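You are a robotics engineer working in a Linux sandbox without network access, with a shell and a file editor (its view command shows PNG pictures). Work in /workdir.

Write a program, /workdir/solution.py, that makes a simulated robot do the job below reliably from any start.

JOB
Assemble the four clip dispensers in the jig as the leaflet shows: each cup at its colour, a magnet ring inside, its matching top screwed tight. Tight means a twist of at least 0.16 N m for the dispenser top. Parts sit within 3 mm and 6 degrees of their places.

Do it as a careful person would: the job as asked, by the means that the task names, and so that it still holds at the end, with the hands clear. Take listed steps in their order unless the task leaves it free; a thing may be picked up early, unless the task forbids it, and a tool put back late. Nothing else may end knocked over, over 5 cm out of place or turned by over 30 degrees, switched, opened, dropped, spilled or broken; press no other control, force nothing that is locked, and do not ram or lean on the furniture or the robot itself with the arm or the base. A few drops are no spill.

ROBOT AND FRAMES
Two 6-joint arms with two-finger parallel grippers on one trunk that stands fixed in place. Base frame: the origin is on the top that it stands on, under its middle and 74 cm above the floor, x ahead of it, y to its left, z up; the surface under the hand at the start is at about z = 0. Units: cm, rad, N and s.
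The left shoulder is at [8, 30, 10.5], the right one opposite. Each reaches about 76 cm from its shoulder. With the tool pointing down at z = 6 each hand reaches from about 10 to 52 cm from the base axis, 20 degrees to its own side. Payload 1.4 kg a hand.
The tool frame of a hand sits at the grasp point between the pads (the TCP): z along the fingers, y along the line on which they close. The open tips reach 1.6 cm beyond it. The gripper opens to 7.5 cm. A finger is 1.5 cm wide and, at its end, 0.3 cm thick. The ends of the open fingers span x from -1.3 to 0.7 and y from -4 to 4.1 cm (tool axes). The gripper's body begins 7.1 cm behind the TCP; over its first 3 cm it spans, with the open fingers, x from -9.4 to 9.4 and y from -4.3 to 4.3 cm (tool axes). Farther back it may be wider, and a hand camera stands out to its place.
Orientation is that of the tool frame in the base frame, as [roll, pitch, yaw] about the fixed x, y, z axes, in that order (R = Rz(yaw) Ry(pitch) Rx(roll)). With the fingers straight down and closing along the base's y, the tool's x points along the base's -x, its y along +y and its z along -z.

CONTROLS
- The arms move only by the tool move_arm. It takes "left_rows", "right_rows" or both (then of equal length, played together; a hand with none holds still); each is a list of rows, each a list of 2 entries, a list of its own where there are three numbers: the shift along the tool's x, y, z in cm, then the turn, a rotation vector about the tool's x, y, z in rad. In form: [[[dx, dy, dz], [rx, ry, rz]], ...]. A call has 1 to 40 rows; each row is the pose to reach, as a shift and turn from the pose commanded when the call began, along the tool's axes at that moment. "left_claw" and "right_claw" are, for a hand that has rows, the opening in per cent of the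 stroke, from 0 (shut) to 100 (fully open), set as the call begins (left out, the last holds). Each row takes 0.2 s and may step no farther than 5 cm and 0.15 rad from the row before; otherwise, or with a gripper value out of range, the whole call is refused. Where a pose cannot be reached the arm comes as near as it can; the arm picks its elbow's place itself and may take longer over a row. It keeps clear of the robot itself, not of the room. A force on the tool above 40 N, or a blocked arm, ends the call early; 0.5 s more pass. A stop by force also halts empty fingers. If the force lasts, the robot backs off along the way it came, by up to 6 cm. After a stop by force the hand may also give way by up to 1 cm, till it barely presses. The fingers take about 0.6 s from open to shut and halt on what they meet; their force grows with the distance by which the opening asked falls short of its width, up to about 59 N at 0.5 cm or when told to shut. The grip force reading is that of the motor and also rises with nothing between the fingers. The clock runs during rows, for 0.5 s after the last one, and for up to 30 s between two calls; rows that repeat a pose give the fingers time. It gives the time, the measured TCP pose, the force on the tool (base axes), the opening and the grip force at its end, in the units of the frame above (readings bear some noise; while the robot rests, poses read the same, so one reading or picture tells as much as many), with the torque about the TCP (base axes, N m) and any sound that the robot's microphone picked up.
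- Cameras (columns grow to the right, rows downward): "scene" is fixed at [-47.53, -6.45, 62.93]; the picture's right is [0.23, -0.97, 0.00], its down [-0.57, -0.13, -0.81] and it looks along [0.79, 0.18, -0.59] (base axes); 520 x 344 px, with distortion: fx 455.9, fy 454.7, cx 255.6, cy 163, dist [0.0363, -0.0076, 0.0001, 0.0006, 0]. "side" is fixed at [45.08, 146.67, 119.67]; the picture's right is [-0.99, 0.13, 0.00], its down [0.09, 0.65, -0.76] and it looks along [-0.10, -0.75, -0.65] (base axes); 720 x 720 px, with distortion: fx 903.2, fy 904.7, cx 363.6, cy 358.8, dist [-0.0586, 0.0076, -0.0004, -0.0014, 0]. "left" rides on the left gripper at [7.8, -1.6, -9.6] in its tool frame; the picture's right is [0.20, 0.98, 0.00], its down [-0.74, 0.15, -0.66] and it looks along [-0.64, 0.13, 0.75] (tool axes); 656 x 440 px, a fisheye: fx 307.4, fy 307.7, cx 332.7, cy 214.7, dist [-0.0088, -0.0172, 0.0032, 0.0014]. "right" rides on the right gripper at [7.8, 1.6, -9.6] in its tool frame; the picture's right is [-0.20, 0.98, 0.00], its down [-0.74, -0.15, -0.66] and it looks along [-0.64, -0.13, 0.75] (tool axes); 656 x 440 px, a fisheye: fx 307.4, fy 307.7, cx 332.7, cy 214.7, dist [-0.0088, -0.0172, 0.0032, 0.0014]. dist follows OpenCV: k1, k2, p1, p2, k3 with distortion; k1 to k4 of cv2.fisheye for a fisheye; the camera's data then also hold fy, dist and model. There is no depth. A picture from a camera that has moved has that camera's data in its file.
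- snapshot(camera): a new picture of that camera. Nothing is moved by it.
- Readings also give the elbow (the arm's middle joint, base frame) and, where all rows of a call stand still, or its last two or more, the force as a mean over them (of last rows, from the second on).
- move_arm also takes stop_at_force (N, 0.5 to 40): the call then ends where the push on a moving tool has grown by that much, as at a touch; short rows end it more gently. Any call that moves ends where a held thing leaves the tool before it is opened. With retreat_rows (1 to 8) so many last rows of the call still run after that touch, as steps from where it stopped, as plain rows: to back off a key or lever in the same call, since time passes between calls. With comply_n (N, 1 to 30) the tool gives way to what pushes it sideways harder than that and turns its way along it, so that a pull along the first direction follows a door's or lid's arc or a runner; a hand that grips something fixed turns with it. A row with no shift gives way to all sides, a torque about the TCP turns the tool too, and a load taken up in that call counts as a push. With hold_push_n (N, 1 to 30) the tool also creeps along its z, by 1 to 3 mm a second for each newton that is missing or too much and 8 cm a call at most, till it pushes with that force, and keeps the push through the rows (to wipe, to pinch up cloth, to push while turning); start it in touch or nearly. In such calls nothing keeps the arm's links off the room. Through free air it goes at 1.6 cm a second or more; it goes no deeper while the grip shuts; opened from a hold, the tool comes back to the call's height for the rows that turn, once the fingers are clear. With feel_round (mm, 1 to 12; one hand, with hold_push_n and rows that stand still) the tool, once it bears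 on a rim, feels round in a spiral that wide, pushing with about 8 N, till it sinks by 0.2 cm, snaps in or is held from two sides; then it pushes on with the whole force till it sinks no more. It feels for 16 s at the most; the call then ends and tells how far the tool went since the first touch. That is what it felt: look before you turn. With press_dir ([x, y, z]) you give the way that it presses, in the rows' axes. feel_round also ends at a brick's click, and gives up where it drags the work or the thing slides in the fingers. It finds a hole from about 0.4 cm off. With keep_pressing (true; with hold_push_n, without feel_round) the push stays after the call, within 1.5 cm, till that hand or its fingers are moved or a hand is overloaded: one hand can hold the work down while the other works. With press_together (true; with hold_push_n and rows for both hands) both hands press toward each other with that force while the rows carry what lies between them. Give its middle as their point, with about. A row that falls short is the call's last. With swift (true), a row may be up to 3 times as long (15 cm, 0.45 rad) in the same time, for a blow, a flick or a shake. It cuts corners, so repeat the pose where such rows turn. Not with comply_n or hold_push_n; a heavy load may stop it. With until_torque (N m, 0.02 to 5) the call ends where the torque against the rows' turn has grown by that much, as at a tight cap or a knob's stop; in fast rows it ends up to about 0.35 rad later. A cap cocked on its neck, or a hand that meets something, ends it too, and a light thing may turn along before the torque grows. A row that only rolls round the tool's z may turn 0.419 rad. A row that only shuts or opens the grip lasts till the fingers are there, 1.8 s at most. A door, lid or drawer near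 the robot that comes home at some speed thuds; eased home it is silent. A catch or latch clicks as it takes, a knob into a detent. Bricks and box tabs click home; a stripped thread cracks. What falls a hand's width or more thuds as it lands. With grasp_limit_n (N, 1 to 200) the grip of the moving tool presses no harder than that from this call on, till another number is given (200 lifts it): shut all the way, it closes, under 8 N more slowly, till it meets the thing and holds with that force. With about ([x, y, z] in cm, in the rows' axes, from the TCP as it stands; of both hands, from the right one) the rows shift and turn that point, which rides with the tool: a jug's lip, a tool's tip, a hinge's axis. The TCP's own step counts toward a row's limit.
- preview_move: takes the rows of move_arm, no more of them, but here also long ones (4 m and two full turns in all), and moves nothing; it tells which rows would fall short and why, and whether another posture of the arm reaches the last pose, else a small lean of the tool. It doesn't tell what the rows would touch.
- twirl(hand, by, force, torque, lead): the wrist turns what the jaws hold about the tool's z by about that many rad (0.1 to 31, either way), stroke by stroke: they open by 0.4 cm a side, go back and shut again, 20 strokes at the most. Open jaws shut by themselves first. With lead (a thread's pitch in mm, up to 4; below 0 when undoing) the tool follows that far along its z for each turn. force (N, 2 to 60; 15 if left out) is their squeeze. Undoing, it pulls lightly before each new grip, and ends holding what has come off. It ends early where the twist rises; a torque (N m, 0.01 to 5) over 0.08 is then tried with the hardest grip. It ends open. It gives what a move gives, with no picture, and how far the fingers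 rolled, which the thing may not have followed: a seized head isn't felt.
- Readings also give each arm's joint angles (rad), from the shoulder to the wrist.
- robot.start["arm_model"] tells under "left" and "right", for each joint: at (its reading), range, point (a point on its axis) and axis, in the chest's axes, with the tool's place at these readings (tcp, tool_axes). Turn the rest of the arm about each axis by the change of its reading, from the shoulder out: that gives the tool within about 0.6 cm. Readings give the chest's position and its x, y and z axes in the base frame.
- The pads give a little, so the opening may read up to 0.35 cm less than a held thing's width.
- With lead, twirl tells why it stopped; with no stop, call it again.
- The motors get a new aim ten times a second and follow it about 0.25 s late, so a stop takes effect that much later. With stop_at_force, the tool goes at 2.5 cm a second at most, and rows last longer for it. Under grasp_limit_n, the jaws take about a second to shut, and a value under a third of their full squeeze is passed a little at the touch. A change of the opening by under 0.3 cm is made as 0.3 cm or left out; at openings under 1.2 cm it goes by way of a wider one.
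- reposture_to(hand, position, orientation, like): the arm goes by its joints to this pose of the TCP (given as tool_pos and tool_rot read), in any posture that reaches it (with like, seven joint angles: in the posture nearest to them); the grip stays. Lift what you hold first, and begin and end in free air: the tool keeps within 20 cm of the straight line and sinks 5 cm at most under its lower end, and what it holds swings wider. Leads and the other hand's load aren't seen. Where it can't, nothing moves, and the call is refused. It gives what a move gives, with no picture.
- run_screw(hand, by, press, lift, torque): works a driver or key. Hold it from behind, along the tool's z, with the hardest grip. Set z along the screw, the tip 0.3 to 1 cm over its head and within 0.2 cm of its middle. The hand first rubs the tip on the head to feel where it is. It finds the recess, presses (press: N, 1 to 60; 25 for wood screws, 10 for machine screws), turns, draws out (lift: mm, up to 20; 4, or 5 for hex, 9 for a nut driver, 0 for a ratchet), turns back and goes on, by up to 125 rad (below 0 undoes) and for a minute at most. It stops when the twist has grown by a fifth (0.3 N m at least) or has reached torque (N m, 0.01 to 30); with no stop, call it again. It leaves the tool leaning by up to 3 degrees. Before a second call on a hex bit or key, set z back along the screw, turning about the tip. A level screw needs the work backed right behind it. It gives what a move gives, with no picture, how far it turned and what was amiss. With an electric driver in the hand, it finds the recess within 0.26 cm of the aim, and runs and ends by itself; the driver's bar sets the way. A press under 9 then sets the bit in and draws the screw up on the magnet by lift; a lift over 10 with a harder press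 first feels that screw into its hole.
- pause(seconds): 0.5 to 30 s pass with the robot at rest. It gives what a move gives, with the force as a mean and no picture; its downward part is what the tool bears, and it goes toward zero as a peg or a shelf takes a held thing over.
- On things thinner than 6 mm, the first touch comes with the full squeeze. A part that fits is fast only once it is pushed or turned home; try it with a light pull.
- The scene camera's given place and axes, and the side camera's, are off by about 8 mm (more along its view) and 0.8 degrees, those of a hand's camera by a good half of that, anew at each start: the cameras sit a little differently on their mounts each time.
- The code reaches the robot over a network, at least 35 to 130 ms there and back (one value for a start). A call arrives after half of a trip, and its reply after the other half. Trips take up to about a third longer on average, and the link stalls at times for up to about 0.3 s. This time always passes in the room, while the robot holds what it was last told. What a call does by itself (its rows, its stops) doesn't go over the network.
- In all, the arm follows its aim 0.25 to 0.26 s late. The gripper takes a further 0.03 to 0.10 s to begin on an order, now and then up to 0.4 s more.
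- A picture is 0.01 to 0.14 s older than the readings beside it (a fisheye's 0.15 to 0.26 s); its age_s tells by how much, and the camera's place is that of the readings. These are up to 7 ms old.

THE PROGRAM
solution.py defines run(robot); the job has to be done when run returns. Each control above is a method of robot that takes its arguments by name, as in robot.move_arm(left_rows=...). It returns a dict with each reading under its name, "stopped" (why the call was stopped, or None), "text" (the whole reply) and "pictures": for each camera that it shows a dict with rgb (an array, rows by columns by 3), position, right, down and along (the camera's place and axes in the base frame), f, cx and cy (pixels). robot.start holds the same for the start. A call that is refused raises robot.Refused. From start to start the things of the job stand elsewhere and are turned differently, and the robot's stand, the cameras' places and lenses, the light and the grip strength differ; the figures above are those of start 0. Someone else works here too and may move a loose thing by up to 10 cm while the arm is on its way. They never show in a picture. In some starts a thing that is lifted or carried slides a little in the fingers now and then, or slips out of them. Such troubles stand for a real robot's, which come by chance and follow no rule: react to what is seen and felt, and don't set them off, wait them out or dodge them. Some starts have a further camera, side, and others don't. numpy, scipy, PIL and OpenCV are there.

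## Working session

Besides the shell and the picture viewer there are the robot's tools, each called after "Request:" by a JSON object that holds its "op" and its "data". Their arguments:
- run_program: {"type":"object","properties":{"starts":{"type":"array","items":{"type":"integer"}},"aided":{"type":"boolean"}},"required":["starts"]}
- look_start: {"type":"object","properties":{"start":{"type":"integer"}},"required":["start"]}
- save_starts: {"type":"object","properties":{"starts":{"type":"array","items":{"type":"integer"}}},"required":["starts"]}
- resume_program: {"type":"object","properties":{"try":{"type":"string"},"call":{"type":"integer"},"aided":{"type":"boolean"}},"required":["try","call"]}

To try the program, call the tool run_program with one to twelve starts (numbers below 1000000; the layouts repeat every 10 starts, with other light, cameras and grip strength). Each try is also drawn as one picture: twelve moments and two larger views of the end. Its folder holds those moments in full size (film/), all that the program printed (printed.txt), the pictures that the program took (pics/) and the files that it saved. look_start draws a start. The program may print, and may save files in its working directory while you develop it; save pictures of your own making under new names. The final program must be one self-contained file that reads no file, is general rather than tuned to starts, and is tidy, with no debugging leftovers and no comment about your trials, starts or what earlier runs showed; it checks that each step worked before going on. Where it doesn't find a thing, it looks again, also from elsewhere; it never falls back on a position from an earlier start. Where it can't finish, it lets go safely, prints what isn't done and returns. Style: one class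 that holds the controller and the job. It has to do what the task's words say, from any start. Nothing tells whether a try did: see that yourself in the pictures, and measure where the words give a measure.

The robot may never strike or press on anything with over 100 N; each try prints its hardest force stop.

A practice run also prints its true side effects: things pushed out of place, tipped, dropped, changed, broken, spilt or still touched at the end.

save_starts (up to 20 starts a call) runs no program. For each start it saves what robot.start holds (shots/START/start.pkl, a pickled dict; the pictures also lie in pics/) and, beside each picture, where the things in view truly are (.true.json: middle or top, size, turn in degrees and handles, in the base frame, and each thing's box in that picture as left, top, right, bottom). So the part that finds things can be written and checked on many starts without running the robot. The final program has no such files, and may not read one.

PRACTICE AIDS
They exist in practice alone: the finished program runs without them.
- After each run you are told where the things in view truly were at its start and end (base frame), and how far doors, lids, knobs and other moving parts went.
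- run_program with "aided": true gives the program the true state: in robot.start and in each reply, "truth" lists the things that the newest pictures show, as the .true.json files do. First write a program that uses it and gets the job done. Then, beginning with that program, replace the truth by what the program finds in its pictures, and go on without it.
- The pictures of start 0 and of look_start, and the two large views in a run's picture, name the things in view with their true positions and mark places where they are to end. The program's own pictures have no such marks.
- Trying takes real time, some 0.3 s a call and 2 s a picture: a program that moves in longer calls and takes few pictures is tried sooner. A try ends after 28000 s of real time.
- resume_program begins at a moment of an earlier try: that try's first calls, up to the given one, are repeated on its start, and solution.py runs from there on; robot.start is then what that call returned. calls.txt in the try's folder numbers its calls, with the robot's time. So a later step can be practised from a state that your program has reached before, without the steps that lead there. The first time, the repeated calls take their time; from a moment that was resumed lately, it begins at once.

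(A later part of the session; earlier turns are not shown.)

```bash
cd /workdir; cat src/a_head.py
```

```text
"""Assemble four clip dispensers in a jig: cups, then magnet rings, then screw tops.

The arms are soft and their readings are a few degrees off, so every grasp and every
insertion is steered by the hand's camera: outlines of the jig and of the parts are fitted
to each picture, which gives the true pose of the hand, of the target and of what is held.
Lengths are in cm, angles in rad, poses are 4 x 4 matrices in the base frame.
"""
from itertools import product
from types import SimpleNamespace as Record

import cv2
import numpy as np
from numpy.linalg import inv, norm
from scipy.ndimage import map_coordinates
from scipy.optimize import least_squares
from scipy.spatial.distance import cdist
from scipy.spatial.transform import Rotation

UP = np.array([0.0, 0.0, 1.0])
COLOURS = ("red", "blue", "green", "yellow")

# The jig: x runs along the pockets, y toward the colour labels.
POCKETS = (13.5, 4.5, -4.5, -13.5)
PLATE_TOP, POCKET_FLOOR, POCKET_RIM = 0.8, 0.85, 2.0
LABEL_Y = 4.2

# The parts, each with its origin in the middle of its underside.
PARTS = [*product(["cup"], COLOURS), ("ring", "black"), *product(["top"], COLOURS)]
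HEIGHT = {"cup": 5.8, "ring": 0.95, "top": 1.9}
MOUTH = 5.75
RADIUS = {"cup": 2.27, "ring": 1.6, "top": 2.32}

# The leaflet's board, and its rows of four coloured drawings as (first spot, step).
BOARD_HALF, BOARD_LENGTH, BOARD_LEAN = 21.0, 30.5, np.radians(30)
BOARD_ROWS = (((9.25, 7.0), (2.82, 0.0)), ((-3.8, 9.0), (2.58, -0.56)),
              ((-3.85, 21.65), (2.6, -0.56)), ((-7.75, 13.3), (-2.85, 0.0)),
              ((-17.3, 8.95), (2.62, -0.55)))

# The hand. A finger's corners are (x, thickness, z) in the tool frame.
STROKE = 7.5
FINGERTIP = (0.68, 0.125, 1.5)
FINGER = np.array([(0.65, 0, 1.55), (-0.6, 0, 1.55), (0.65, 0.25, 1.55), (-0.6, 0.25, 1.55),
                   (0.85, 0, 0), (-1.6, 0, 0), (0.85, 0.35, 0), (-1.6, 0.35, 0),
                   (0.85, 0, -1.8), (-2.6, 0, -1.8), (0.85, 0.65, -1.8), (-2.6, 0.65, -1.8),
                   (0.85, 0, -3.6), (-3.7, 0, -3.6), (0.85, 1.5, -3.6), (-3.7, 1.5, -3.6),
                   (0.85, 0, -5.5), (-5.0, 0, -5.5), (0.85, 2.35, -5.5), (-5.0, 2.35, -5.5),
                   (0.85, 0, -7.2), (-7.5, 0, -7.2), (0.85, 2.35, -7.2), (-7.5, 2.35, -7.2)])
BODY = np.array([(x, y, -8.8, 1.9) for x in (-7.6, -4.4, -1.2) for y in (-2.8, 0, 2.8)]
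                + [(-4.4, 0, z, 3.5) for z in (-12, -16, -20, -24)] + [(3, 0, -11.5, 1.8)])

# The arm's six joints among its readings, and how far friction makes each trail its aim.
JOINTS = [0, 1, 3, 4, 5, 6]
SHOULDER, WRIST = 1, [3, 4, 5]
LAG = np.radians([[0.33, 0.3, 0.75, 0.65, 0.65, 0.6], [0.4, 0.3, 0.75, 0.6, 0.7, 0.65]])
LAG_PER_REACH = np.radians([[0, 0.032, 0.015, 0, 0, 0], [0, 0.02, 0, 0, 0, 0]])

# A grasp puts the point of the pads at (x, z) of the tool against this height of the part.
PAD_POINT = {"cup": (-0.3, 0.0), "ring": (-0.05, 1.3), "top": (-0.15, 1.0)}
GRIP_HEIGHT = {"cup": 3.7, "ring": 0.65, "top": 1.05}
GRIP_FORCE = {"cup": 30, "ring": 40, "top": 40}

# Places to look from, as (position, yaw, tilt) for the left hand.
LOOKOUTS = (((31, 19, 17), -0.5, 0.12), ((40, 26, 14), -0.6, 0.12), ((21, 7, 15), -1.1, 0.1),
            ((42, 33, 16), 0.1, 0.3), ((20, 22, 16), -0.6, 0.1), ((28, 34, 16), 0.2, 0.1),
            ((54, 32, 14), 0, 0.5), ((13, 12, 14), -1.4, 0))

# Doubts: standard deviations of a pose's shift and turn.
FIXED = np.full(6, 1e-5)
DRIFT = np.array([0.25, 0.25, 0.25, 0.01, 0.01, 0.01])
IN_HAND = np.array([0.4, 0.1, 0.4, 0.02, 0.15, 0.02])
LYING = {"cup": np.array([1, 1, 0.02, 1e-3, 1e-3, 0.5]),
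         "ring": np.array([1, 1, 0.02, 1e-3, 1e-3, 1e-4]),
         "top": np.array([1, 1, 0.02, 1e-3, 1e-3, 1e-4])}


class Trouble(Exception):
    """A step did not work out."""


def altered(record, **changes):
    return Record(**{**vars(record), **changes})


# ---------------------------------------------------------------------------- geometry

def pose(position=(0, 0, 0), turn=(0, 0, 0)):
    """The pose with this position and this rotation vector."""
    result = np.eye(4)
    result[:3, :3] = cv2.Rodrigues(np.asarray(turn, float))[0]
    result[:3, 3] = position
    return result


def frame_of(axes, position):
    left, _, right = np.linalg.svd(np.transpose(axes))
    result = pose(position)
    result[:3, :3] = left @ right
    return result


def upright(x, y, z, yaw=0.0):
    return pose((x, y, z), (0, 0, yaw))


def tool_pose(position, yaw, tilt=0.0):
    """Fingers down, camera behind them when facing yaw, fingers swung forward by tilt."""
    return upright(*position, yaw) @ pose(turn=(0, np.pi - tilt, 0))


def turn_of(rotation):
    """The rotation vector of a matrix that turns by less than half a turn."""
    axis = 0.5 * np.array([rotation[2, 1] - rotation[1, 2], rotation[0, 2] - rotation[2, 0],
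                           rotation[1, 0] - rotation[0, 1]])
    size = norm(axis)
    return axis * np.arctan2(size, 0.5 * (np.trace(rotation[:3, :3]) - 1)) / max(size, 1e-12)


def difference(goal, start):
    """Shift and turn from start to goal, along the base's axes."""
    return np.r_[goal[:3, 3] - start[:3, 3], turn_of(goal[:3, :3] @ start[:3, :3].T)]


def nudged(start, step):
    """The pose shifted by step[:3] and turned about its origin by step[3:], in base axes."""
    result = pose(turn=step[3:]) @ start
    result[:3, 3] = start[:3, 3] + step[:3]
    return result


def raised(start, height):
    return pose((0, 0, height)) @ start


def carried(frame, points):
    return np.asarray(points, float) @ frame[:3, :3].T + frame[:3, 3]


def yaw_of(frame):
    """The heading of a thing or of a tool, from its y axis."""
    return np.arctan2(-frame[0, 1], frame[1, 1])


def lean_of(frame):
    return np.arccos(np.clip(frame[2, 2], -1, 1))


def apart(one, other):
    return norm(one[:2, 3] - other[:2, 3])


def wrapped(angle, period=2 * np.pi):
    return (angle + period / 2) % period - period / 2


def backed(tool, distance):
    return tool @ pose((0, 0, -distance))


def eased(length, pace):
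    """Shares of a way, a row each, that begin and end slowly and never step beyond pace."""
    count = int(1.3 * length / pace) + 4
    return (1 - np.cos(np.pi * np.arange(1, count + 1) / count)) / 2


def box_distance(points, low, high):
    beyond = np.maximum(np.subtract(low, points), np.subtract(points, high))
    return norm(np.maximum(beyond, 0), axis=1) + np.minimum(beyond.max(axis=1), 0)


def post_distance(points, radius, height):
    flat = np.c_[norm(points[:, :2], axis=1), points[:, 2]]
    return box_distance(flat, (-radius, -height), (radius, height))


def part_distance(part, points):
    points = carried(inv(part.pose), points)
    radius, height = RADIUS[part.kind], HEIGHT[part.kind]
    if part.kind == "cup":
        return box_distance(points, (-radius, -radius, 0), (radius, radius, height))
    return post_distance(points, radius, height)


def jig_distance(jig, points):
    points = carried(inv(jig), points)
    return np.minimum(box_distance(points, (-19.5, -3.8, -1), (19.5, 5.2, PLATE_TOP)),
                      box_distance(points, (-16.7, -3.2, -1), (16.7, 3.2, POCKET_RIM)))


def board_distance(board, points):
    """The leaflet with its rear support, as a wedge."""
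    x, y, z = carried(inv(board), points).T
    face = np.max([z * np.sin(BOARD_LEAN) - y * np.cos(BOARD_LEAN), -y, y - 19.5 + 0.13 * z,
                   z - BOARD_LENGTH * np.cos(BOARD_LEAN)], axis=0)
    return box_distance(np.c_[x, face], (-BOARD_HALF, -99), (BOARD_HALF, 0))


def trunk_distance(points):
    """The camera pole on its foot, and the two arms' pedestals."""
    pole = points + np.outer(np.maximum(points[:, 2] - 10, 0), (0.3, 0, 0))
    pedestal = np.c_[points[:, 0] - 6, abs(points[:, 1]) - 30, points[:, 2]]
    return np.min([post_distance(points, 5, 5), post_distance(points, 3.5, 10),
                   post_distance(pole, 2.2, 99), post_distance(pedestal, 5, 14),
                   box_distance(pedestal, (-3.5, -10, -1), (3.5, 10, 1))], axis=0)


# ---------------------------------------------------------------------------- outlines

def circle(radius, count):
    angles = np.arange(count) * 2 * np.pi / count
    normals = np.c_[np.cos(angles), np.sin(angles), np.zeros(count)]
    return radius * normals, normals


def segment(start, end, count):
    """Points on a straight edge that has the solid on its left."""
    points = np.c_[np.linspace(start, end, count), np.zeros(count)]
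    normal = np.cross(points[-1] - points[0], UP)
    return points, np.tile(normal / norm(normal), (count, 1))


def rectangle(x0, x1, y0, y1, along, across, corner=0.25):
    sides = (segment((x0 + corner, y0), (x1 - corner, y0), along),
             segment((x1, y0 + corner), (x1, y1 - corner), across),
             segment((x1 - corner, y1), (x0 + corner, y1), along),
             segment((x0, y1 - corner), (x0, y0 + corner), across))
    return tuple(np.vstack(part) for part in zip(*sides))


def prism(shape, low, high, tint, hole=False, faint_top=False):
    """Both rims of an upright prism, as samples for the edge search.

    The upper rim may be faint: its samples then help the fit, but are not missed.
    """
    points, normals = shape
    count = len(points)
    return Record(points=np.vstack([points + low * UP, points + high * UP]),
                  normals=np.vstack([normals, normals]) * (-1 if hole else 1),
                  face=np.repeat([-1.0, 1.0], count), tint=np.full(2 * count, tint, object),
                  sure=np.repeat([True, not faint_top], count))


def joined(prisms):
    return Record(**{key: np.concatenate([getattr(part, key) for part in prisms]) for key in vars(prisms[0])})


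def neck_outline(tint):
    return joined([prism(circle(1.87, 36), 5.25, 5.75, tint), prism(circle(1.62, 24), 5.38, 5.7, tint, hole=True)])


def part_outline(kind, tint):
    if kind == "cup":
        foot = rectangle(-2.25, 2.25, -2.25, 2.25, 16, 16, 0.35)
        return joined([prism(foot, 0.06, 1.25, tint, faint_top=True), neck_outline(tint)])
    if kind == "ring":
        return joined([prism(circle(1.6, 36), 0.06, 0.85, tint),
                       prism(circle(0.97, 18), 0.0, 0.9, tint, hole=True)])
    return joined([prism(circle(2.29, 44), 0.0, 1.8, tint),
                   prism(circle(0.96, 18), 1.66, 1.77, tint, hole=True)])


def new_part(kind, tint, frame):
    return Record(kind=kind, tint=tint, pose=frame, outline=part_outline(kind, tint),
                  doubt=LYING[kind], seen=True)


def open_for(part):
    return 2 * RADIUS[part.kind] + 1.8


def jig_outline(order):
    prisms = []
    for x, colour in zip(POCKETS, order):
        prisms += [prism(rectangle(x - 2.2, x + 2.2, LABEL_Y - 0.7, LABEL_Y + 0.7, 12, 4), 0.87, 0.87, colour),
                   prism(segment((x - 2.8, -3.13), (x + 2.8, -3.13), 10), 1.95, 1.95, "wood")]
    edges = [segment((19.2, 5.16), (-19.2, 5.16), 60), segment((19.49, -3.4), (19.49, 4.9), 16),
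             segment((-19.49, 4.9), (-19.49, -3.4), 16)]
    edges += [segment((x - 0.6, -3.78), (x + 0.6, -3.78), 4) for x in (-18.4, -9, 0, 9, 18.4)]
    return joined(prisms + [prism(edge, 0.0, PLATE_TOP, "wood") for edge in edges])


# ---------------------------------------------------------------------------- pictures

def project(picture, camera, points):
    """Pixels of points in a fisheye picture taken from this camera pose."""
    local = (np.asarray(points, float) - camera[:3, 3]) @ camera[:3, :3]
    off_axis = np.hypot(local[..., 0], local[..., 1]) + 1e-9
    angle = np.minimum(np.arctan2(off_axis, local[..., 2]), 1.4)
    scale = angle * np.polyval(np.r_[picture["dist"][::-1], 1], angle ** 2) / off_axis
    return np.stack([picture["cx"] + picture["f"] * scale * local[..., 0],
                     picture["cy"] + picture["fy"] * scale * local[..., 1]], axis=-1)


def sight_lines(picture, camera, pixels):
    flat = (np.asarray(pixels, float) - (picture["cx"], picture["cy"])) / (picture["f"], picture["fy"])
    radius = norm(flat, axis=-1, keepdims=True) + 1e-9
    angle = radius
    for _ in range(8):
        angle = radius / np.polyval(np.r_[picture["dist"][::-1], 1], angle ** 2)
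    return np.concatenate([flat * np.sin(angle) / radius, np.cos(angle)], axis=-1) @ camera[:3, :3].T


def on_level(picture, camera, pixels, height):
    lines = sight_lines(picture, camera, pixels)
    return camera[:3, 3] + lines * (height - camera[2, 3]) / np.minimum(lines[..., 2:], -1e-3)


def sampled(image, pixels, order=0, outside=0):
    return map_coordinates(image, [pixels[..., 1], pixels[..., 0]], order=order, cval=outside)


def tints_of(rgb):
    """For each tint a mask, and an image whose slope marks that tint's edges."""
    image = rgb.astype(np.float32)
    brightest = image.max(axis=2)
    plain = (brightest > 0.6 * np.percentile(brightest, 85)) & (image.min(axis=2) > 0.67 * brightest)
    image *= 150 / np.median(image[plain], axis=0)
    red, green, blue = image.transpose(2, 0, 1)
    smooth = cv2.GaussianBlur(image, (0, 0), 0.7) / 255
    hue, saturation, value = cv2.cvtColor(smooth, cv2.COLOR_RGB2HSV).transpose(2, 0, 1)
    lit = value > 0.1
    masks = {"red": ((hue < 22) | (hue > 345)) & (saturation > 0.5) & (value > 0.17),
             "yellow": (hue > 44) & (hue < 70) & (saturation > 0.45) & (value > 0.2),
             "green": (hue > 85) & (hue < 165) & (saturation > 0.35) & lit,
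             "blue": (hue > 195) & (hue < 245) & (saturation > 0.33) & (value > 0.17),
             "wood": (hue > 22) & (hue < 46) & (saturation > 0.22) & lit,
             "black": (value < 0.29) & (saturation * value < 0.06)}
    slopes = {"red": red - green, "yellow": green - blue, "green": green - red,
              "blue": blue - red, "wood": red - blue, "black": -image.mean(axis=2)}
    return {tint: mask.astype(np.uint8) for tint, mask in masks.items()}, slopes


def finger_points(width):
    return [np.c_[FINGER[:, 0], side * (width / 2 + FINGER[:, 1]), FINGER[:, 2]] for side in (-1, 1)]


def covered(mask, picture, camera, solids):
    """The mask with these convex solids painted into it."""
    painted = np.zeros_like(mask)
    for solid in solids:
        corners = project(picture, camera, solid).round().astype(np.int32)
        cv2.fillConvexPoly(painted, cv2.convexHull(corners), 1)
    return mask | cv2.dilate(painted, np.ones((5, 5), np.uint8))


def hidden_mask(picture, mount, width):
    """Where the hand's own fingers and body, or the edge of the lens, hide the view."""
    rows, columns = picture["rgb"].shape[:2]
    mask = np.ones((rows, columns), np.uint8)
    cv2.circle(mask, (round(picture["cx"]), round(picture["cy"])), columns // 2 - 8, 0, -1)
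    mask[:3] = mask[-3:] = 1
    solids = [finger[k:k + 8] for finger in finger_points(width) for k in range(0, len(FINGER) - 4, 4)]
    solids += [[(x, y + dy, z) for x in (0.8, -7) for dy in (0, 2) for z in (-6.1, -10)]
               for y in range(-6, 6, 2)]
    return covered(mask, picture, mount, solids)


def find_edges(view, camera, frame, outline, reach):
    """Search across an outline's silhouette, up to reach pixels, for the picture's edges."""
    toward = (inv(frame) @ camera)[:3, 3] - outline.points
    on_silhouette = ((toward * outline.normals).sum(axis=1) > 0) != (toward[:, 2] * outline.face > 0)
    points, normals, face, tint, sure = (part[on_silhouette] for part in vars(outline).values())
    pixels, ahead, beyond = (project(view.picture, camera, carried(frame, points + 0.01 * step))
                             for step in (0, np.cross(UP, normals), normals + face[:, None] * UP))
    along = (ahead - pixels) / (norm(ahead - pixels, axis=1, keepdims=True) + 1e-12)
    across = along[:, ::-1] * (1, -1)
    across *= np.sign(((beyond - pixels) * across).sum(axis=1, keepdims=True))
    seen = sampled(view.hidden, pixels, outside=1) == 0
    points, pixels, along, across, tint = (part[seen] for part in (points, pixels, along, across, tint))
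    steps = np.arange(-reach - 1.5, reach + 1.6, 0.5)
    offsets, found = np.zeros(len(points)), np.zeros(len(points), bool)
    for name in set(tint):
        chosen = tint == name
        line = pixels[chosen, None] + across[chosen, None] * steps[:, None]
        profile = sum(sampled(view.slopes[name], line + side * along[chosen, None], 1)
                      for side in (-1, 0, 1)) / 3
        drop = profile[:, :-4] - profile[:, 4:]
        before, here, after = drop[:, :-2], drop[:, 1:-1], drop[:, 2:]
        inner = sampled(view.masks[name], line)
        usable = ((here >= before) & (here > after) & (here > 9)
                  & (inner[:, :-6] | inner[:, 1:-5] > 0)
                  & (sampled(view.hidden, line[:, 3:-3], outside=1) == 0))
        merit = usable * here * (1 - 0.5 * (steps[3:-3] / (reach + 0.5)) ** 2)
        best = np.arange(len(line)), merit.argmax(axis=1)
        bend = np.minimum(before[best] - 2 * here[best] + after[best], -1e-6)
        offsets[chosen] = steps[3:-3][best[1]] + np.clip(0.25 * (before[best] - after[best]) / bend, -0.5, 0.5)
        found[chosen] = usable[best]
    return Record(points=points[found], pixels=(pixels + across * offsets[:, None])[found],
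                  across=across[found], sure=sure[seen][found], visible=sure[seen].sum(),
                  share=sure[seen].sum() / max(1, sure.sum()))


def fit_outlines(view, bodies, camera_doubt, reaches):
    """Move the view's camera and the bodies, each within its doubt, till the outlines fit.

    A doubt holds six standard deviations (shift and turn, base axes); the camera turns about
    the TCP. Sets each body's pose, its number of fitting edge samples and their share.
    """
    priors = [view.tool] + [body.pose for body in bodies]
    poses = list(priors)
    stiffness = np.concatenate([camera_doubt] + [body.doubt for body in bodies]) ** -2.0
    for reach in reaches:
        edges = [find_edges(view, poses[0] @ view.mount, frame, body.outline, reach)
                 for body, frame in zip(bodies, poses[1:])]
        for tolerance in (reach / 2, reach / 3, reach / 5):
            hessian = np.diag(stiffness)
            gradient = stiffness * np.concatenate([difference(*pair) for pair in zip(poses, priors)])
            for index, (body, edge) in enumerate(zip(bodies, edges), 1):
                points = carried(poses[index], edge.points)
                probes = points + np.vstack([np.zeros(3), 1e-3 * np.eye(3)])[:, None]
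                gaps = ((project(view.picture, poses[0] @ view.mount, probes) - edge.pixels)
                        * edge.across).sum(axis=-1)
                slope = (gaps[1:] - gaps[0]).T / 1e-3
                jacobian = np.hstack([-slope, -np.cross(points - poses[0][:3, 3], slope),
                                      slope, np.cross(points - poses[index][:3, 3], slope)])
                weights = 1 / (tolerance ** 2 + gaps[0] ** 2)
                unknowns = np.r_[0:6, 6 * index:6 * index + 6]
                hessian[np.ix_(unknowns, unknowns)] += jacobian.T @ (jacobian * weights[:, None])
                gradient[unknowns] += jacobian.T @ (weights * gaps[0])
                body.hits = int((edge.sure & (abs(gaps[0]) < 1.0)).sum())
                body.match, body.share = body.hits / max(edge.visible, 1), edge.share
            steps = -np.linalg.solve(hessian, gradient).reshape(-1, 6)
            poses = [nudged(*pair) for pair in zip(poses, steps)]
    for body, frame in zip(bodies, poses[1:]):
        body.pose = frame
    return poses[0]


def find_fingertips(pictures):
    """The pixels of both open fingertips, which stay dark while the background changes."""
    image = np.max([picture["rgb"][..., 0] for picture in pictures], axis=0).astype(np.float32)
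    dark = (image < 0.45 * np.percentile(image, 80)).astype(np.uint8)
    labels = cv2.connectedComponents(cv2.morphologyEx(dark, cv2.MORPH_OPEN, np.ones((3, 3))))[1]
    middle = image.shape[1] // 2
    rows, columns = np.nonzero(labels == np.bincount(labels[-30:, middle - 60:middle + 60].ravel())[1:].argmax() + 1)
    tips = []
    for side in (-1, 1):
        finger = abs(columns - middle - side * 90) < 70
        row = rows[finger].min()
        column = round(columns[finger & (rows < row + 3)].mean())
        patch = image[row - 8:row + 9, column - 8:column + 9]
        limit = (np.median(patch[:5]) + np.percentile(patch[-5:], 15)) / 2
        fine = (cv2.resize(patch, None, fx=8, fy=8, interpolation=cv2.INTER_CUBIC) < limit).astype(np.uint8)
        parts = cv2.connectedComponents(fine)[1]
        v, u = np.nonzero(parts == np.bincount(parts[-8:].ravel())[1:].argmax() + 1)
        tips.append((column - 8.5 + (u[v < v.min() + 24].mean() + 0.5) / 8, row - 8.5 + (v.min() + 0.5) / 8))
    return np.array(tips)


def find_labels(view):
    """The jig's four labels in the picture, as (colour, pixel), in the order of its pockets."""
    camera = view.tool @ view.mount
    labels = []
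    for colour in COLOURS:
        count, parts, stats, centres = cv2.connectedComponentsWithStats(view.masks[colour] & (1 - view.hidden))
        options = []
        for index in np.nonzero(stats[1:, cv2.CC_STAT_AREA] > 80)[0] + 1:
            blob = (parts == index).astype(np.uint8)
            border = cv2.dilate(blob, np.ones((7, 7))) > cv2.dilate(blob, np.ones((5, 5)))
            flat = on_level(view.picture, camera, np.argwhere(blob)[:, ::-1], PLATE_TOP)
            short, long = sorted(cv2.minAreaRect(flat[:, :2].astype(np.float32))[1])
            if view.masks["wood"][border].mean() > 0.6 and 0.8 < short < 2.5 and 3 < long < 6.5:
                options.append((abs(long - 4.4) + abs(short - 1.4), colour, centres[index]))
        if not options:
            return None
        labels.append(min(options, key=lambda option: option[0])[1:])
    places = on_level(view.picture, camera, [pixel for _, pixel in labels], PLATE_TOP)
    axis = np.linalg.svd(places - places.mean(axis=0))[2][0]
    beside = [project(view.picture, camera, places + side * 4 * np.cross(UP, axis)) for side in (-1, 1)]
    wood = [sampled(view.masks["wood"], pixels).sum() for pixels in beside]
    along = places @ axis * (1 if wood[0] > wood[1] else -1)
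    if wood[0] == wood[1] or abs(np.diff(np.sort(along)) - 9).max() > 2.5:
        return None
    return [labels[index] for index in np.argsort(-along)]


def candidates(view, kind, tint, centre, span):
    """Places within span of centre where a level cut through the picture looks like the part."""
    cell = 0.15
    axis = np.arange(-span - 3, span + 3, cell)
    x, y = np.meshgrid(centre[0] + axis, centre[1] + axis)
    distance = np.hypot(*np.mgrid[-21:22, -21:22]) * cell
    cuts = {"cup": ((5.5, 1.62, 1.9, 0.8), (5.5, 2.3, 2.7, -0.35), (5.5, 0, 1.2, -0.15), (1.1, 1.3, 2.2, 0.45)),
            "ring": ((0.8, 1.1, 1.5, 1.1), (0.8, 2.0, 2.4, -0.8), (0.5, 0, 0.6, -0.3)),
            "top": ((1.75, 1.2, 2.1, 1.1), (1.75, 2.7, 3.1, -0.6), (1.75, 0, 0.7, -0.4))}[kind]
    camera = view.tool @ view.mount
    score = np.zeros(x.shape, np.float32)
    for height, inner, outer, weight in cuts:
        pixels = project(view.picture, camera, np.dstack([x, y, np.full_like(x, height)]))
        seen = sampled(1 - view.hidden, pixels).astype(np.float32)
        band = ((distance >= inner) & (distance <= outer)).astype(np.float32)
        band /= band.sum()
        score += (weight * cv2.filter2D(seen * sampled(view.masks[tint], pixels), -1, band)
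                  / np.maximum(cv2.filter2D(seen, -1, band), 0.6))
    peaks = (score == cv2.dilate(score, np.ones((15, 15)))) & (score > 0.45)
    ranked = np.argsort(-score[peaks])[:8]
    return np.c_[x[peaks], y[peaks]][ranked]


def find_board(views, jig):
    """The leaflet's pose from its coloured drawings: origin mid-bottom, y toward its back."""
    spots = np.array([[np.add(first, np.multiply(step, k)) for first, step in BOARD_ROWS] for k in range(4)])
    spots = np.dstack([spots[..., 0], spots[..., 1] * np.sin(BOARD_LEAN), spots[..., 1] * np.cos(BOARD_LEAN)])
    nearness = [[np.exp(-cv2.distanceTransform(1 - (view.masks[colour] & (1 - view.hidden)), cv2.DIST_L2, 3) / 6)
                 for colour in COLOURS] for view in views]
    best, score = carried(jig, (0, -13, 0)) * (1, 1, 0) + (0, 0, yaw_of(jig) + np.pi), 0.0
    for span, swing, count in ((20, 0.6, 20), (2, 0.08, 5)):
        shifts = np.mgrid[-count:count + 1, -count:count + 1, :1].reshape(3, -1).T * span / count
        trials = []
        for yaw in best[2] + np.linspace(-swing, swing, count + 1):
            points = carried(upright(best[0], best[1], 0, yaw), spots) + shifts[:, None, None]
            total = 0
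            for view, maps in zip(views, nearness):
                pixels = project(view.picture, view.tool @ view.mount, points)
                total = total + sum(sampled(maps[k], pixels[:, k]).sum(axis=1) for k in range(4))
            trials.append((total.max(), *(best[:2] + shifts[total.argmax(), :2]), yaw))
        score, *best = max(trials)
        best = np.array(best)
    return upright(best[0], best[1], 0, best[2]), score


# ---------------------------------------------------------------------------- kinematics

def chain(arm, angles, skew):
    """The tool's pose at these joint angles, and the frames of the links that carry the joints.

    skew displaces the last joint with the hand; it stands for all errors of the readings.
    """
    frame, links = np.eye(4), []
    for axis, point, angle in zip(arm.axes, arm.points, angles - arm.reference):
        links.append(frame @ skew if len(links) == 5 else frame)
        joint = pose(turn=axis * angle)
        joint[:3, 3] = point - joint[:3, :3] @ point
        frame = links[-1] @ joint
    return frame @ arm.tool, np.array(links)


def forward(arm, angles, skew=np.eye(4)):
    return chain(arm, angles, skew)[0]


def jacobian_of(arm, angles, skew):
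    tool, links = chain(arm, angles, skew)
    axes = np.einsum("jik,jk->ji", links[:, :3, :3], arm.axes)
    points = np.einsum("jik,jk->ji", links[:, :3, :3], arm.points) + links[:, :3, 3]
    return tool, np.vstack([np.cross(axes, tool[:3, 3] - points).T, axes.T])


def inverse(arm, goal, seed, skew=np.eye(4)):
    """Joint angles near the seed that put the tool at the goal, or None."""
    angles = np.array(seed, float)
    for _ in range(30):
        tool, jacobian = jacobian_of(arm, angles, skew)
        error = difference(goal, tool)
        if abs(error).max() < 1e-5:
            return angles
        step = np.linalg.lstsq(jacobian, error, rcond=None)[0]
        angles += step / max(1, abs(step).max() / 0.4)
    return None
```

```bash
cd /workdir; cat src/b_ctrl.py
```

```text
class DispenserJob:
    """The controller of both arms, and the job."""

    def __init__(self, robot):
        self.robot = robot
        self.left, self.right = (self.new_hand(name) for name in ("left", "right"))
        self.jig = self.board = None
        self.order = COLOURS
        self.loose = []
        self.placed = {}
        self.take_readings(robot.start)

    def new_hand(self, name):
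        start = self.robot.start
        model, chest = start["arm_model"][name], frame_of(start["chest axes"], start["chest position"])
        axes = np.array(model["axis"])[JOINTS] @ chest[:3, :3].T
        hand = Record(name=name, axes=axes / norm(axes, axis=1, keepdims=True),
                      points=carried(chest, model["point"])[JOINTS],
                      tool=chest @ frame_of(model["tool_axes"], model["tcp"]),
                      reference=np.array(model["at"])[JOINTS], limits=np.array(model["range"])[JOINTS],
                      side=1 if name == "left" else -1, skew=np.eye(4), held=None, located=False)
        picture = start["pictures"][name]
        hand.mount = inv(hand.tool) @ frame_of([picture[key] for key in ("right", "down", "along")],
                                               picture["position"])
        return hand

    # ------------------------------------------------------------------------ motors

    def take_readings(self, reply):
        self.reply = reply
        for hand in (self.left, self.right):
            hand.angles = np.array(reply[hand.name + "_joint angles"])[JOINTS]
            hand.width = reply[hand.name + "_gripper_width"]

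    def tool(self, hand):
        """Where the tool truly is, as far as the last picture tells."""
        return forward(hand, hand.angles, hand.skew)

    def anchor(self, hand):
        """Command the arm to where it stands, so that its command is known again."""
        hand.aim, hand.command = hand.angles.copy(), forward(hand, hand.angles)
        self.take_readings(self.robot.reposture_to(
            hand=hand.name, position=hand.command[:3, 3].tolist(),
            orientation=Rotation.from_matrix(hand.command[:3, :3]).as_euler("xyz").tolist(),
            like=list(self.reply[hand.name + "_joint angles"])))

    def play(self, hand, aims, opening=None, **options):
        """Send the motors through these joint aims, a row each."""
        rows, last = [], hand.command
        aims = np.clip(aims, hand.limits[:, 0] + 0.005, hand.limits[:, 1] - 0.005)
        for aim in aims:
            goal = forward(hand, aim)
            step = difference(goal, last)
            count = int(max(norm(step[:3]) / 4.5, norm(step[3:]) / 0.135)) + 1
            rows += [nudged(last, step * (k + 1) / count) for k in range(count)]
            last = goal
        if opening is not None:
            options[hand.name + "_claw"] = float(np.clip(100 * opening / STROKE, 0, 100))
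        for first in range(0, len(rows), 40):
            steps = [inv(hand.command) @ row for row in rows[first:first + 40]]
            options[hand.name + "_rows"] = [[step[:3, 3].tolist(), turn_of(step).tolist()] for step in steps]
            self.take_readings(self.robot.move_arm(**options))
            reason = self.reply["stopped"]
            if reason or "out of reach" in self.reply["text"]:
                self.anchor(hand)
                raise Trouble(f"the {hand.name} arm was stopped: {reason or 'out of reach'}")
            hand.command = hand.command @ steps[-1]
        hand.aim = aims[-1]

    def lead(self, hand, angles, way):
        """How far each aim has to run ahead for its joint to turn this way."""
        reach = norm(forward(hand, angles)[:2, 3] - hand.points[0, :2])
        back, ahead = LAG + reach * LAG_PER_REACH
        return np.where(way > 0, ahead, -back) * (way != 0)

    def follow(self, hand, path, relax=True, **options):
        """Lead the joints along a path of readings, each aim ahead by its joint's friction."""
        aims, lead, turned = [], np.zeros(6), hand.angles
        for angles in path:
            moving = abs(angles - turned) > 0.001
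            lead = np.where(moving, self.lead(hand, angles, angles - turned), lead)
            turned = np.where(moving, angles, turned)
            aims.append(angles + lead)
        self.play(hand, aims + [aims[-1]] * 2 + [path[-1]] * relax, **options)

    def grip(self, hand, opening, **options):
        self.play(hand, [hand.aim], opening, **options)

    def trim(self, hand, steps):
        """Turn some joints a little and leave the others stuck in their friction."""
        way = np.sign(steps)
        ahead = np.maximum(way * (hand.aim - hand.angles), way * self.lead(hand, hand.angles, way))
        start = np.where(way, hand.angles + way * ahead, hand.aim)
        self.play(hand, [start + steps * share for share in (0.3, 0.7, 1, 1)])

    # ------------------------------------------------------------------------ ways

    def solve(self, hand, goal, seed):
        """The joint readings at which the tool is truly at the goal, and how far out of range they are."""
        if seed is None:
            bearing = self.bearing(hand, goal)
            seed = (-hand.side * bearing, 0.5, 1.4, 1.1, 1.57, hand.side * wrapped(yaw_of(goal) - bearing))
        angles = inverse(hand, goal, seed, hand.skew)
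        if angles is None or angles[2] < 0.45:
            return None, 0.12
        return angles, 0.025 + max(*(hand.limits[:, 0] - angles), *(angles - hand.limits[:, 1]))

    def posture(self, hand, goal, seed=None):
        angles, excess = self.solve(hand, goal, seed)
        return None if excess > 0 else angles

    def leaning(self, hand, goal, seed=None):
        """As posture, but with the fingers swung outward as far as the wrist's range asks."""
        bearing, lean = self.bearing(hand, goal), 0
        for _ in range(12):
            turn = lean * np.array([0, 0, 0, np.sin(bearing), -np.cos(bearing), 0])
            angles, excess = self.solve(hand, nudged(goal, turn), seed)
            if excess <= 0:
                return angles if lean < 0.5 else None
            lean += 0.003 + 0.4 * excess
        return None

    def bearing(self, hand, frame):
        return np.arctan2(*(frame[:3, 3] - hand.points[0])[1::-1])

    def line(self, hand, angles, goal, pace=3.0):
        """Postures along the straight way from these angles to the goal, or None."""
        start, path = forward(hand, angles, hand.skew), []
        step = difference(goal, start)
        for share in eased(max(norm(step[:3]), 30 * norm(step[3:])), pace):
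            angles = self.leaning(hand, nudged(start, step * share), angles)
            if angles is None:
                return None
            path.append(angles)
        return path

    def swing(self, hand, start, end):
        """Postures from start to end with the joints turning evenly and the height kept even."""
        first, last = (forward(hand, angles, hand.skew) for angles in (start, end))
        path = []
        for share in eased(max(apart(first, last), 30 * abs(end - start).max()), 3.0):
            angles = start + share * (end - start)
            tool = forward(hand, angles, hand.skew)
            tool[2, 3] = first[2, 3] + share * (last[2, 3] - first[2, 3])
            level = self.leaning(hand, tool, angles)
            path.append(angles if level is None else level)
        return path

    def hull(self, hand, angles, width):
        """Balls that fill the forearm, the hand and its load: centres and radii."""
        tool, links = chain(hand, angles, hand.skew)
        elbow, wrist, motor = (carried(links[k], hand.points[k]) for k in (2, 3, 4))
        fine = np.vstack(finger_points(width))
        fine = np.vstack([fine, (fine[::2] + fine[1::2]) / 2])
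        if hand.held:
            fine = np.vstack([fine, carried(hand.held.pose, hand.held.outline.points[::4])])
        centres = np.vstack([carried(tool, np.vstack([fine, BODY[:, :3], hand.mount[:3, 3]])),
                             motor, np.linspace(wrist, elbow, 5)])
        return centres, np.r_[np.zeros(len(fine)), BODY[:, 3], 2.2, 4.5, np.full(5, 3.5)]

    def clearance(self, hand, angles, width, ignore=None):
        """The least distance from this posture to the room, the parts and the other arm."""
        points, radii = self.hull(hand, angles, width)
        other = self.right if hand is self.left else self.left
        centres, sizes = self.hull(other, other.angles, other.width)
        gaps = [points[:, 2] + 1.0 * (radii == 0), trunk_distance(points) - 1,
                (cdist(points, centres) - sizes).min(axis=1) - 2]
        gaps += [part_distance(part, points) for part in self.parts() if part is not ignore]
        if self.jig:
            gaps.append(jig_distance(self.jig.pose, points))
        if self.board is not None:
            gaps.append(board_distance(self.board, points) - 0.5)
        return (np.min(gaps, axis=0) - radii).min()

    def lifted(self, hand, angles, height):
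        """The posture drawn back along the fingers toward this height, as far as the arm reaches."""
        tool = forward(hand, angles, hand.skew)
        for distance in np.arange((tool[2, 3] - height) / tool[2, 2], 0.5, -1.5):
            higher = self.leaning(hand, backed(tool, distance), angles)
            if higher is not None:
                return higher
        return angles

    def routes(self, hand, end):
        """Ways to a posture, the lowest and most direct first."""
        for height, radius in product((0, 4.5, 6.5, 8.5, 11, 14, 18, 23), (None, 27)):
            up, over = (self.lifted(hand, angles, height) for angles in (hand.angles, end))
            stations = [up, over]
            if radius:
                for angles in (up, over):
                    tool = forward(hand, angles, hand.skew)
                    bearing = self.bearing(hand, tool)
                    tool[:2, 3] = hand.points[0, :2] + radius * np.array([np.cos(bearing), np.sin(bearing)])
                    tool[2, 3] = max(height, tool[2, 3])
                    stations.insert(-1, self.leaning(hand, tool, angles))
            if any(station is None for station in stations):
                continue
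            legs = [self.swing(hand, *pair) for pair in zip(stations, stations[1:])]
            if up is not hand.angles:
                legs.insert(0, self.line(hand, hand.angles, forward(hand, up, hand.skew)))
            if over is not end:
                legs.append(self.line(hand, over, forward(hand, end, hand.skew)))
            if all(legs):
                yield sum(legs, [])

    def travel(self, hand, goal, opening=None):
        """Take the tool to the goal by a way that keeps clear of everything."""
        end = self.leaning(hand, goal)
        if end is None:
            raise Trouble(f"the {hand.name} arm does not reach")
        width = max(hand.width, opening or 0)
        best, least = None, 1.2
        for path in self.routes(hand, end):
            room = np.array([self.clearance(hand, angles, width) for angles in path])
            places = np.array([forward(hand, angles, hand.skew)[:3, 3] for angles in path])
            wanted = np.minimum(*(room[k] - 0.2 + 0.25 * norm(places - places[k], axis=1) for k in (0, -1)))
            shortfall = (np.minimum(wanted, 2.0) - room).max()
            if shortfall < least:
                best, least = path, shortfall
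            if shortfall <= 0:
                break
        if best is None:
            raise Trouble(f"the {hand.name} arm has no free way")
        trace('travel', hand.name, goal[:3, 3], len(best), 'short', least, 'zmax', max(forward(hand, a)[2, 3] for a in best))  #D
        self.follow(hand, best, opening=opening)

    def move(self, hand, goal, pace=2.0, **options):
        path = self.line(hand, hand.angles, goal, pace)
        if path is None:
            raise Trouble(f"the {hand.name} arm does not reach")
        self.follow(hand, path, **options)

    # ------------------------------------------------------------------------ looking

    def parts(self):
        return self.loose + list(self.placed.values())

    def snapshot(self, hand):
        picture = self.robot.snapshot(camera=hand.name)["pictures"][hand.name]
        return Record(picture=picture, angles=hand.angles.copy(), width=hand.width)

    def prepare(self, hand, view):
        view.masks, view.slopes = tints_of(view.picture["rgb"])
        view.hidden = hidden_mask(view.picture, hand.mount, view.width)
        view.mount, view.tool = hand.mount, forward(hand, view.angles, hand.skew)
        return view

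    def adopt(self, hand, view, tool):
        """Take a fitted tool pose as the truth about this arm's readings."""
        read, links = chain(hand, view.angles, np.eye(4))
        view.tool, hand.skew = tool, inv(links[5]) @ tool @ inv(read) @ links[5]

    def calibrate_mount(self, hand, views):
        """Shift the camera on the hand so that the fingertips appear where they are seen."""
        pictures = [self.robot.start["pictures"][hand.name]] + [view.picture for view in views]
        lines = sight_lines(pictures[0], hand.mount, find_fingertips(pictures))
        span = STROKE + 2 * FINGERTIP[1]
        depths = np.linalg.lstsq(np.c_[-lines[0], lines[1]], (0, span, 0), rcond=None)[0]
        position = np.array([FINGERTIP[0], 0, FINGERTIP[2]]) - depths @ lines / 2
        trace('mount', position)  #D
        if norm(position - hand.mount[:3, 3]) > 2.5:
            return False
        hand.mount[:3, 3] = position
        return True

    def locate_jig(self, hand, view):
        """Find the jig by its labels and, from it, how far off this arm's readings are."""
        labels = find_labels(view)
        if labels is None:
            return False
        order, pixels = zip(*labels)
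        places = on_level(view.picture, view.tool @ view.mount, pixels, PLATE_TOP)
        along = places[0] - places[-1]
        seen = upright(*places.mean(axis=0)[:2], 0, np.arctan2(along[1], along[0])) @ pose((0, -LABEL_Y, 0))
        jig = Record(outline=jig_outline(order), doubt=np.array([3, 3, 1e-3, 1e-4, 1e-4, 0.2]))
        doubt = np.array([0.1, 0.1, 0.5, 0.05, 0.05, 0.005])
        spots = [(x, LABEL_Y, PLATE_TOP) for x in POCKETS]

        def gaps(steps):
            frame, tool = nudged(seen, steps[6:] * jig.doubt), nudged(view.tool, steps[:6] * doubt)
            return np.r_[(project(view.picture, tool @ view.mount, carried(frame, spots)) - pixels).ravel(), steps]

        steps = least_squares(gaps, np.zeros(12)).x
        jig.pose = nudged(seen, steps[6:] * jig.doubt)
        rough = altered(view, tool=nudged(view.tool, steps[:6] * doubt))
        tool = fit_outlines(rough, [jig], doubt, (9, 6, 4, 2.5, 2.5))
        if jig.match < 0.55:
            return False
        self.order = order
        self.jig = altered(jig, pose=upright(*jig.pose[:2, 3], 0, yaw_of(jig.pose)), doubt=FIXED)
        self.adopt(hand, view, tool)
        hand.located = True
        return True

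    def square_up(self, hand, views):
        """Shift and turn the jig so that the hand's places, as seen from it, agree with the readings."""
        seen, read = (np.array([tool[:2, 3] @ (1, 1j) for tool in tools]) for tools in
                      ([view.tool for view in views], [forward(hand, view.angles) for view in views]))
        turn = np.angle(np.vdot(seen - seen.mean(), read - read.mean()))
        shift = read.mean() - seen.mean() * np.exp(1j * turn)
        change = upright(shift.real, shift.imag, 0, turn)
        self.jig.pose = change @ self.jig.pose
        return change

    def register(self, hand, view, reaches=(14, 9, 5, 3, 2.5), doubt=DRIFT):
        """Fit the camera to the jig and to the known parts together; they follow the fit."""
        camera = inv(view.tool @ view.mount)
        parts = [part for part in self.parts() if norm(carried(camera, part.pose[:3, 3])) < 30]
        trials = [altered(body) for body in [self.jig] + parts]
        self.adopt(hand, view, fit_outlines(view, trials, doubt, reaches))
        view.jig_hits = trials[0].hits
        for part in self.parts():
            part.seen = False
        for part, trial in zip(parts, trials[1:]):
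            part.seen = trial.match > 0.5 and trial.hits > 14
            part.stat = f"{trial.hits}/{trial.match:.2f}"  #D
            if part.seen and trial.share > 0.3:
                part.pose = trial.pose

    def watch_load(self, hand, view):
        """Measure how the held part sits in the fingers, and mask it for the other fits."""
        part = altered(hand.held, doubt=IN_HAND)
        fit_outlines(altered(view, tool=np.eye(4)), [part], FIXED, (16, 10, 6, 4, 2.5, 2.5))
        trace('  load', part.hits, part.match, difference(part.pose, hand.held.pose) * DEG)  #D
        if part.match < 0.45:
            raise Trouble(f"the {part.kind} is not seen in the fingers")
        hand.held.pose = part.pose
        view.hidden = covered(view.hidden, view.picture, view.mount, [carried(part.pose, part.outline.points)])

    def look(self, hand):
        view = self.prepare(hand, self.snapshot(hand))
        if hand.held:
            self.watch_load(hand, view)
        before = view.tool  #D
        self.register(hand, view)
        trace('  look', view.jig_hits, " ".join([p.kind[0] + p.tint[0] + p.stat for p in self.parts() if p.seen][:3]), difference(view.tool, before) * DEG)  #D
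        return view

    def detect(self, view, kind, tint):
        """All parts of this kind and tint that stand on the table in this view, the surest first."""
        camera = view.tool @ view.mount
        centre = camera[:2, 3] + 12 * camera[:2, 2]
        found = []
        for x, y in candidates(view, kind, tint, centre, 26):
            sight = np.linspace((x, y, 0), camera[:3, 3], 12)
            if board_distance(self.board, sight).min() < 0.5 or jig_distance(self.jig.pose, sight[:1]) < 0:
                continue
            trials = [new_part(kind, tint, upright(x, y, 0, yaw))
                      for yaw in (np.arange(4) * np.pi / 8 if kind == "cup" else [0])]
            for trial in trials:
                fit_outlines(view, [trial], FIXED, (5, 3, 2.5))
            best = max(trials, key=lambda trial: trial.hits)
            if best.match > 0.55 and best.share > 0.5 and best.hits > 20:
                found.append(best)
        found.sort(key=lambda part: -part.hits)
        return [part for index, part in enumerate(found)
                if all(apart(part.pose, other.pose) > 2.5 for other in found[:index])]

    def unplaced(self, kind, tint):
        """How many parts of this kind and tint have to lie on the table."""
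        away = list(self.placed.values()) + [hand.held for hand in (self.left, self.right) if hand.held]
        return (4 if kind == "ring" else 1) - sum((part.kind, part.tint) == (kind, tint) for part in away)

    def lying(self, kind, tint):
        return [part for part in self.loose if (part.kind, part.tint) == (kind, tint)]

    def forget(self, part):
        self.loose = [other for other in self.loose if other is not part]

    def scan(self, view):
        """Search a view for all loose parts; a sighting replaces the nearest or oldest record."""
        for kind, tint in PARTS:
            count = self.unplaced(kind, tint)
            for part in self.detect(view, kind, tint)[:count] if count else []:
                known = self.lying(kind, tint)
                same = [other for other in known if apart(other.pose, part.pose) < 2.5]
                if not same: trace('  new', kind, tint, part.pose[:2, 3], deg(yaw_of(part.pose)), part.hits, part.match, [k.pose[:2, 3] for k in known])  #D
                if same or len(known) >= count:
                    self.forget((same or sorted(known, key=lambda other: other.seen))[0])
                part.doubt = 0.3 * part.doubt
                self.loose.append(part)

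    def lookout(self, hand, index):
        (x, y, z), yaw, tilt = LOOKOUTS[index]
        return tool_pose((x, hand.side * y, z), hand.side * yaw, tilt)

    def survey(self):
        """Look round with the left hand for the jig, the leaflet and the parts."""
        hand, views = self.left, []
        self.anchor(hand)
        for index in range(len(LOOKOUTS)):
            if self.jig and index > 3:
                break
            self.travel(hand, self.lookout(hand, index), STROKE)
            views.append(self.snapshot(hand))
            if index > 0 and not self.jig and self.calibrate_mount(hand, views):
                if any(self.locate_jig(hand, self.prepare(hand, view)) for view in views):
                    for view in views:
                        self.register(hand, self.prepare(hand, view))
                    self.board = find_board(views, self.jig.pose)[0]
        if not self.jig:
            raise Trouble("the jig is not to be seen")
        for view in views:
            self.register(hand, self.prepare(hand, view))
        change = self.square_up(hand, [view for view in views if view.jig_hits > 100])
        for view in views:
            self.adopt(hand, view, change @ view.tool)
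        self.board, score = find_board(views, self.jig.pose)
        trace('jig', self.jig.pose[:2, 3], deg(yaw_of(self.jig.pose)), [v.jig_hits for v in views], 'board', self.board[:2, 3], deg(yaw_of(self.board)), score)  #D
        for view in views:
            self.scan(view)
```

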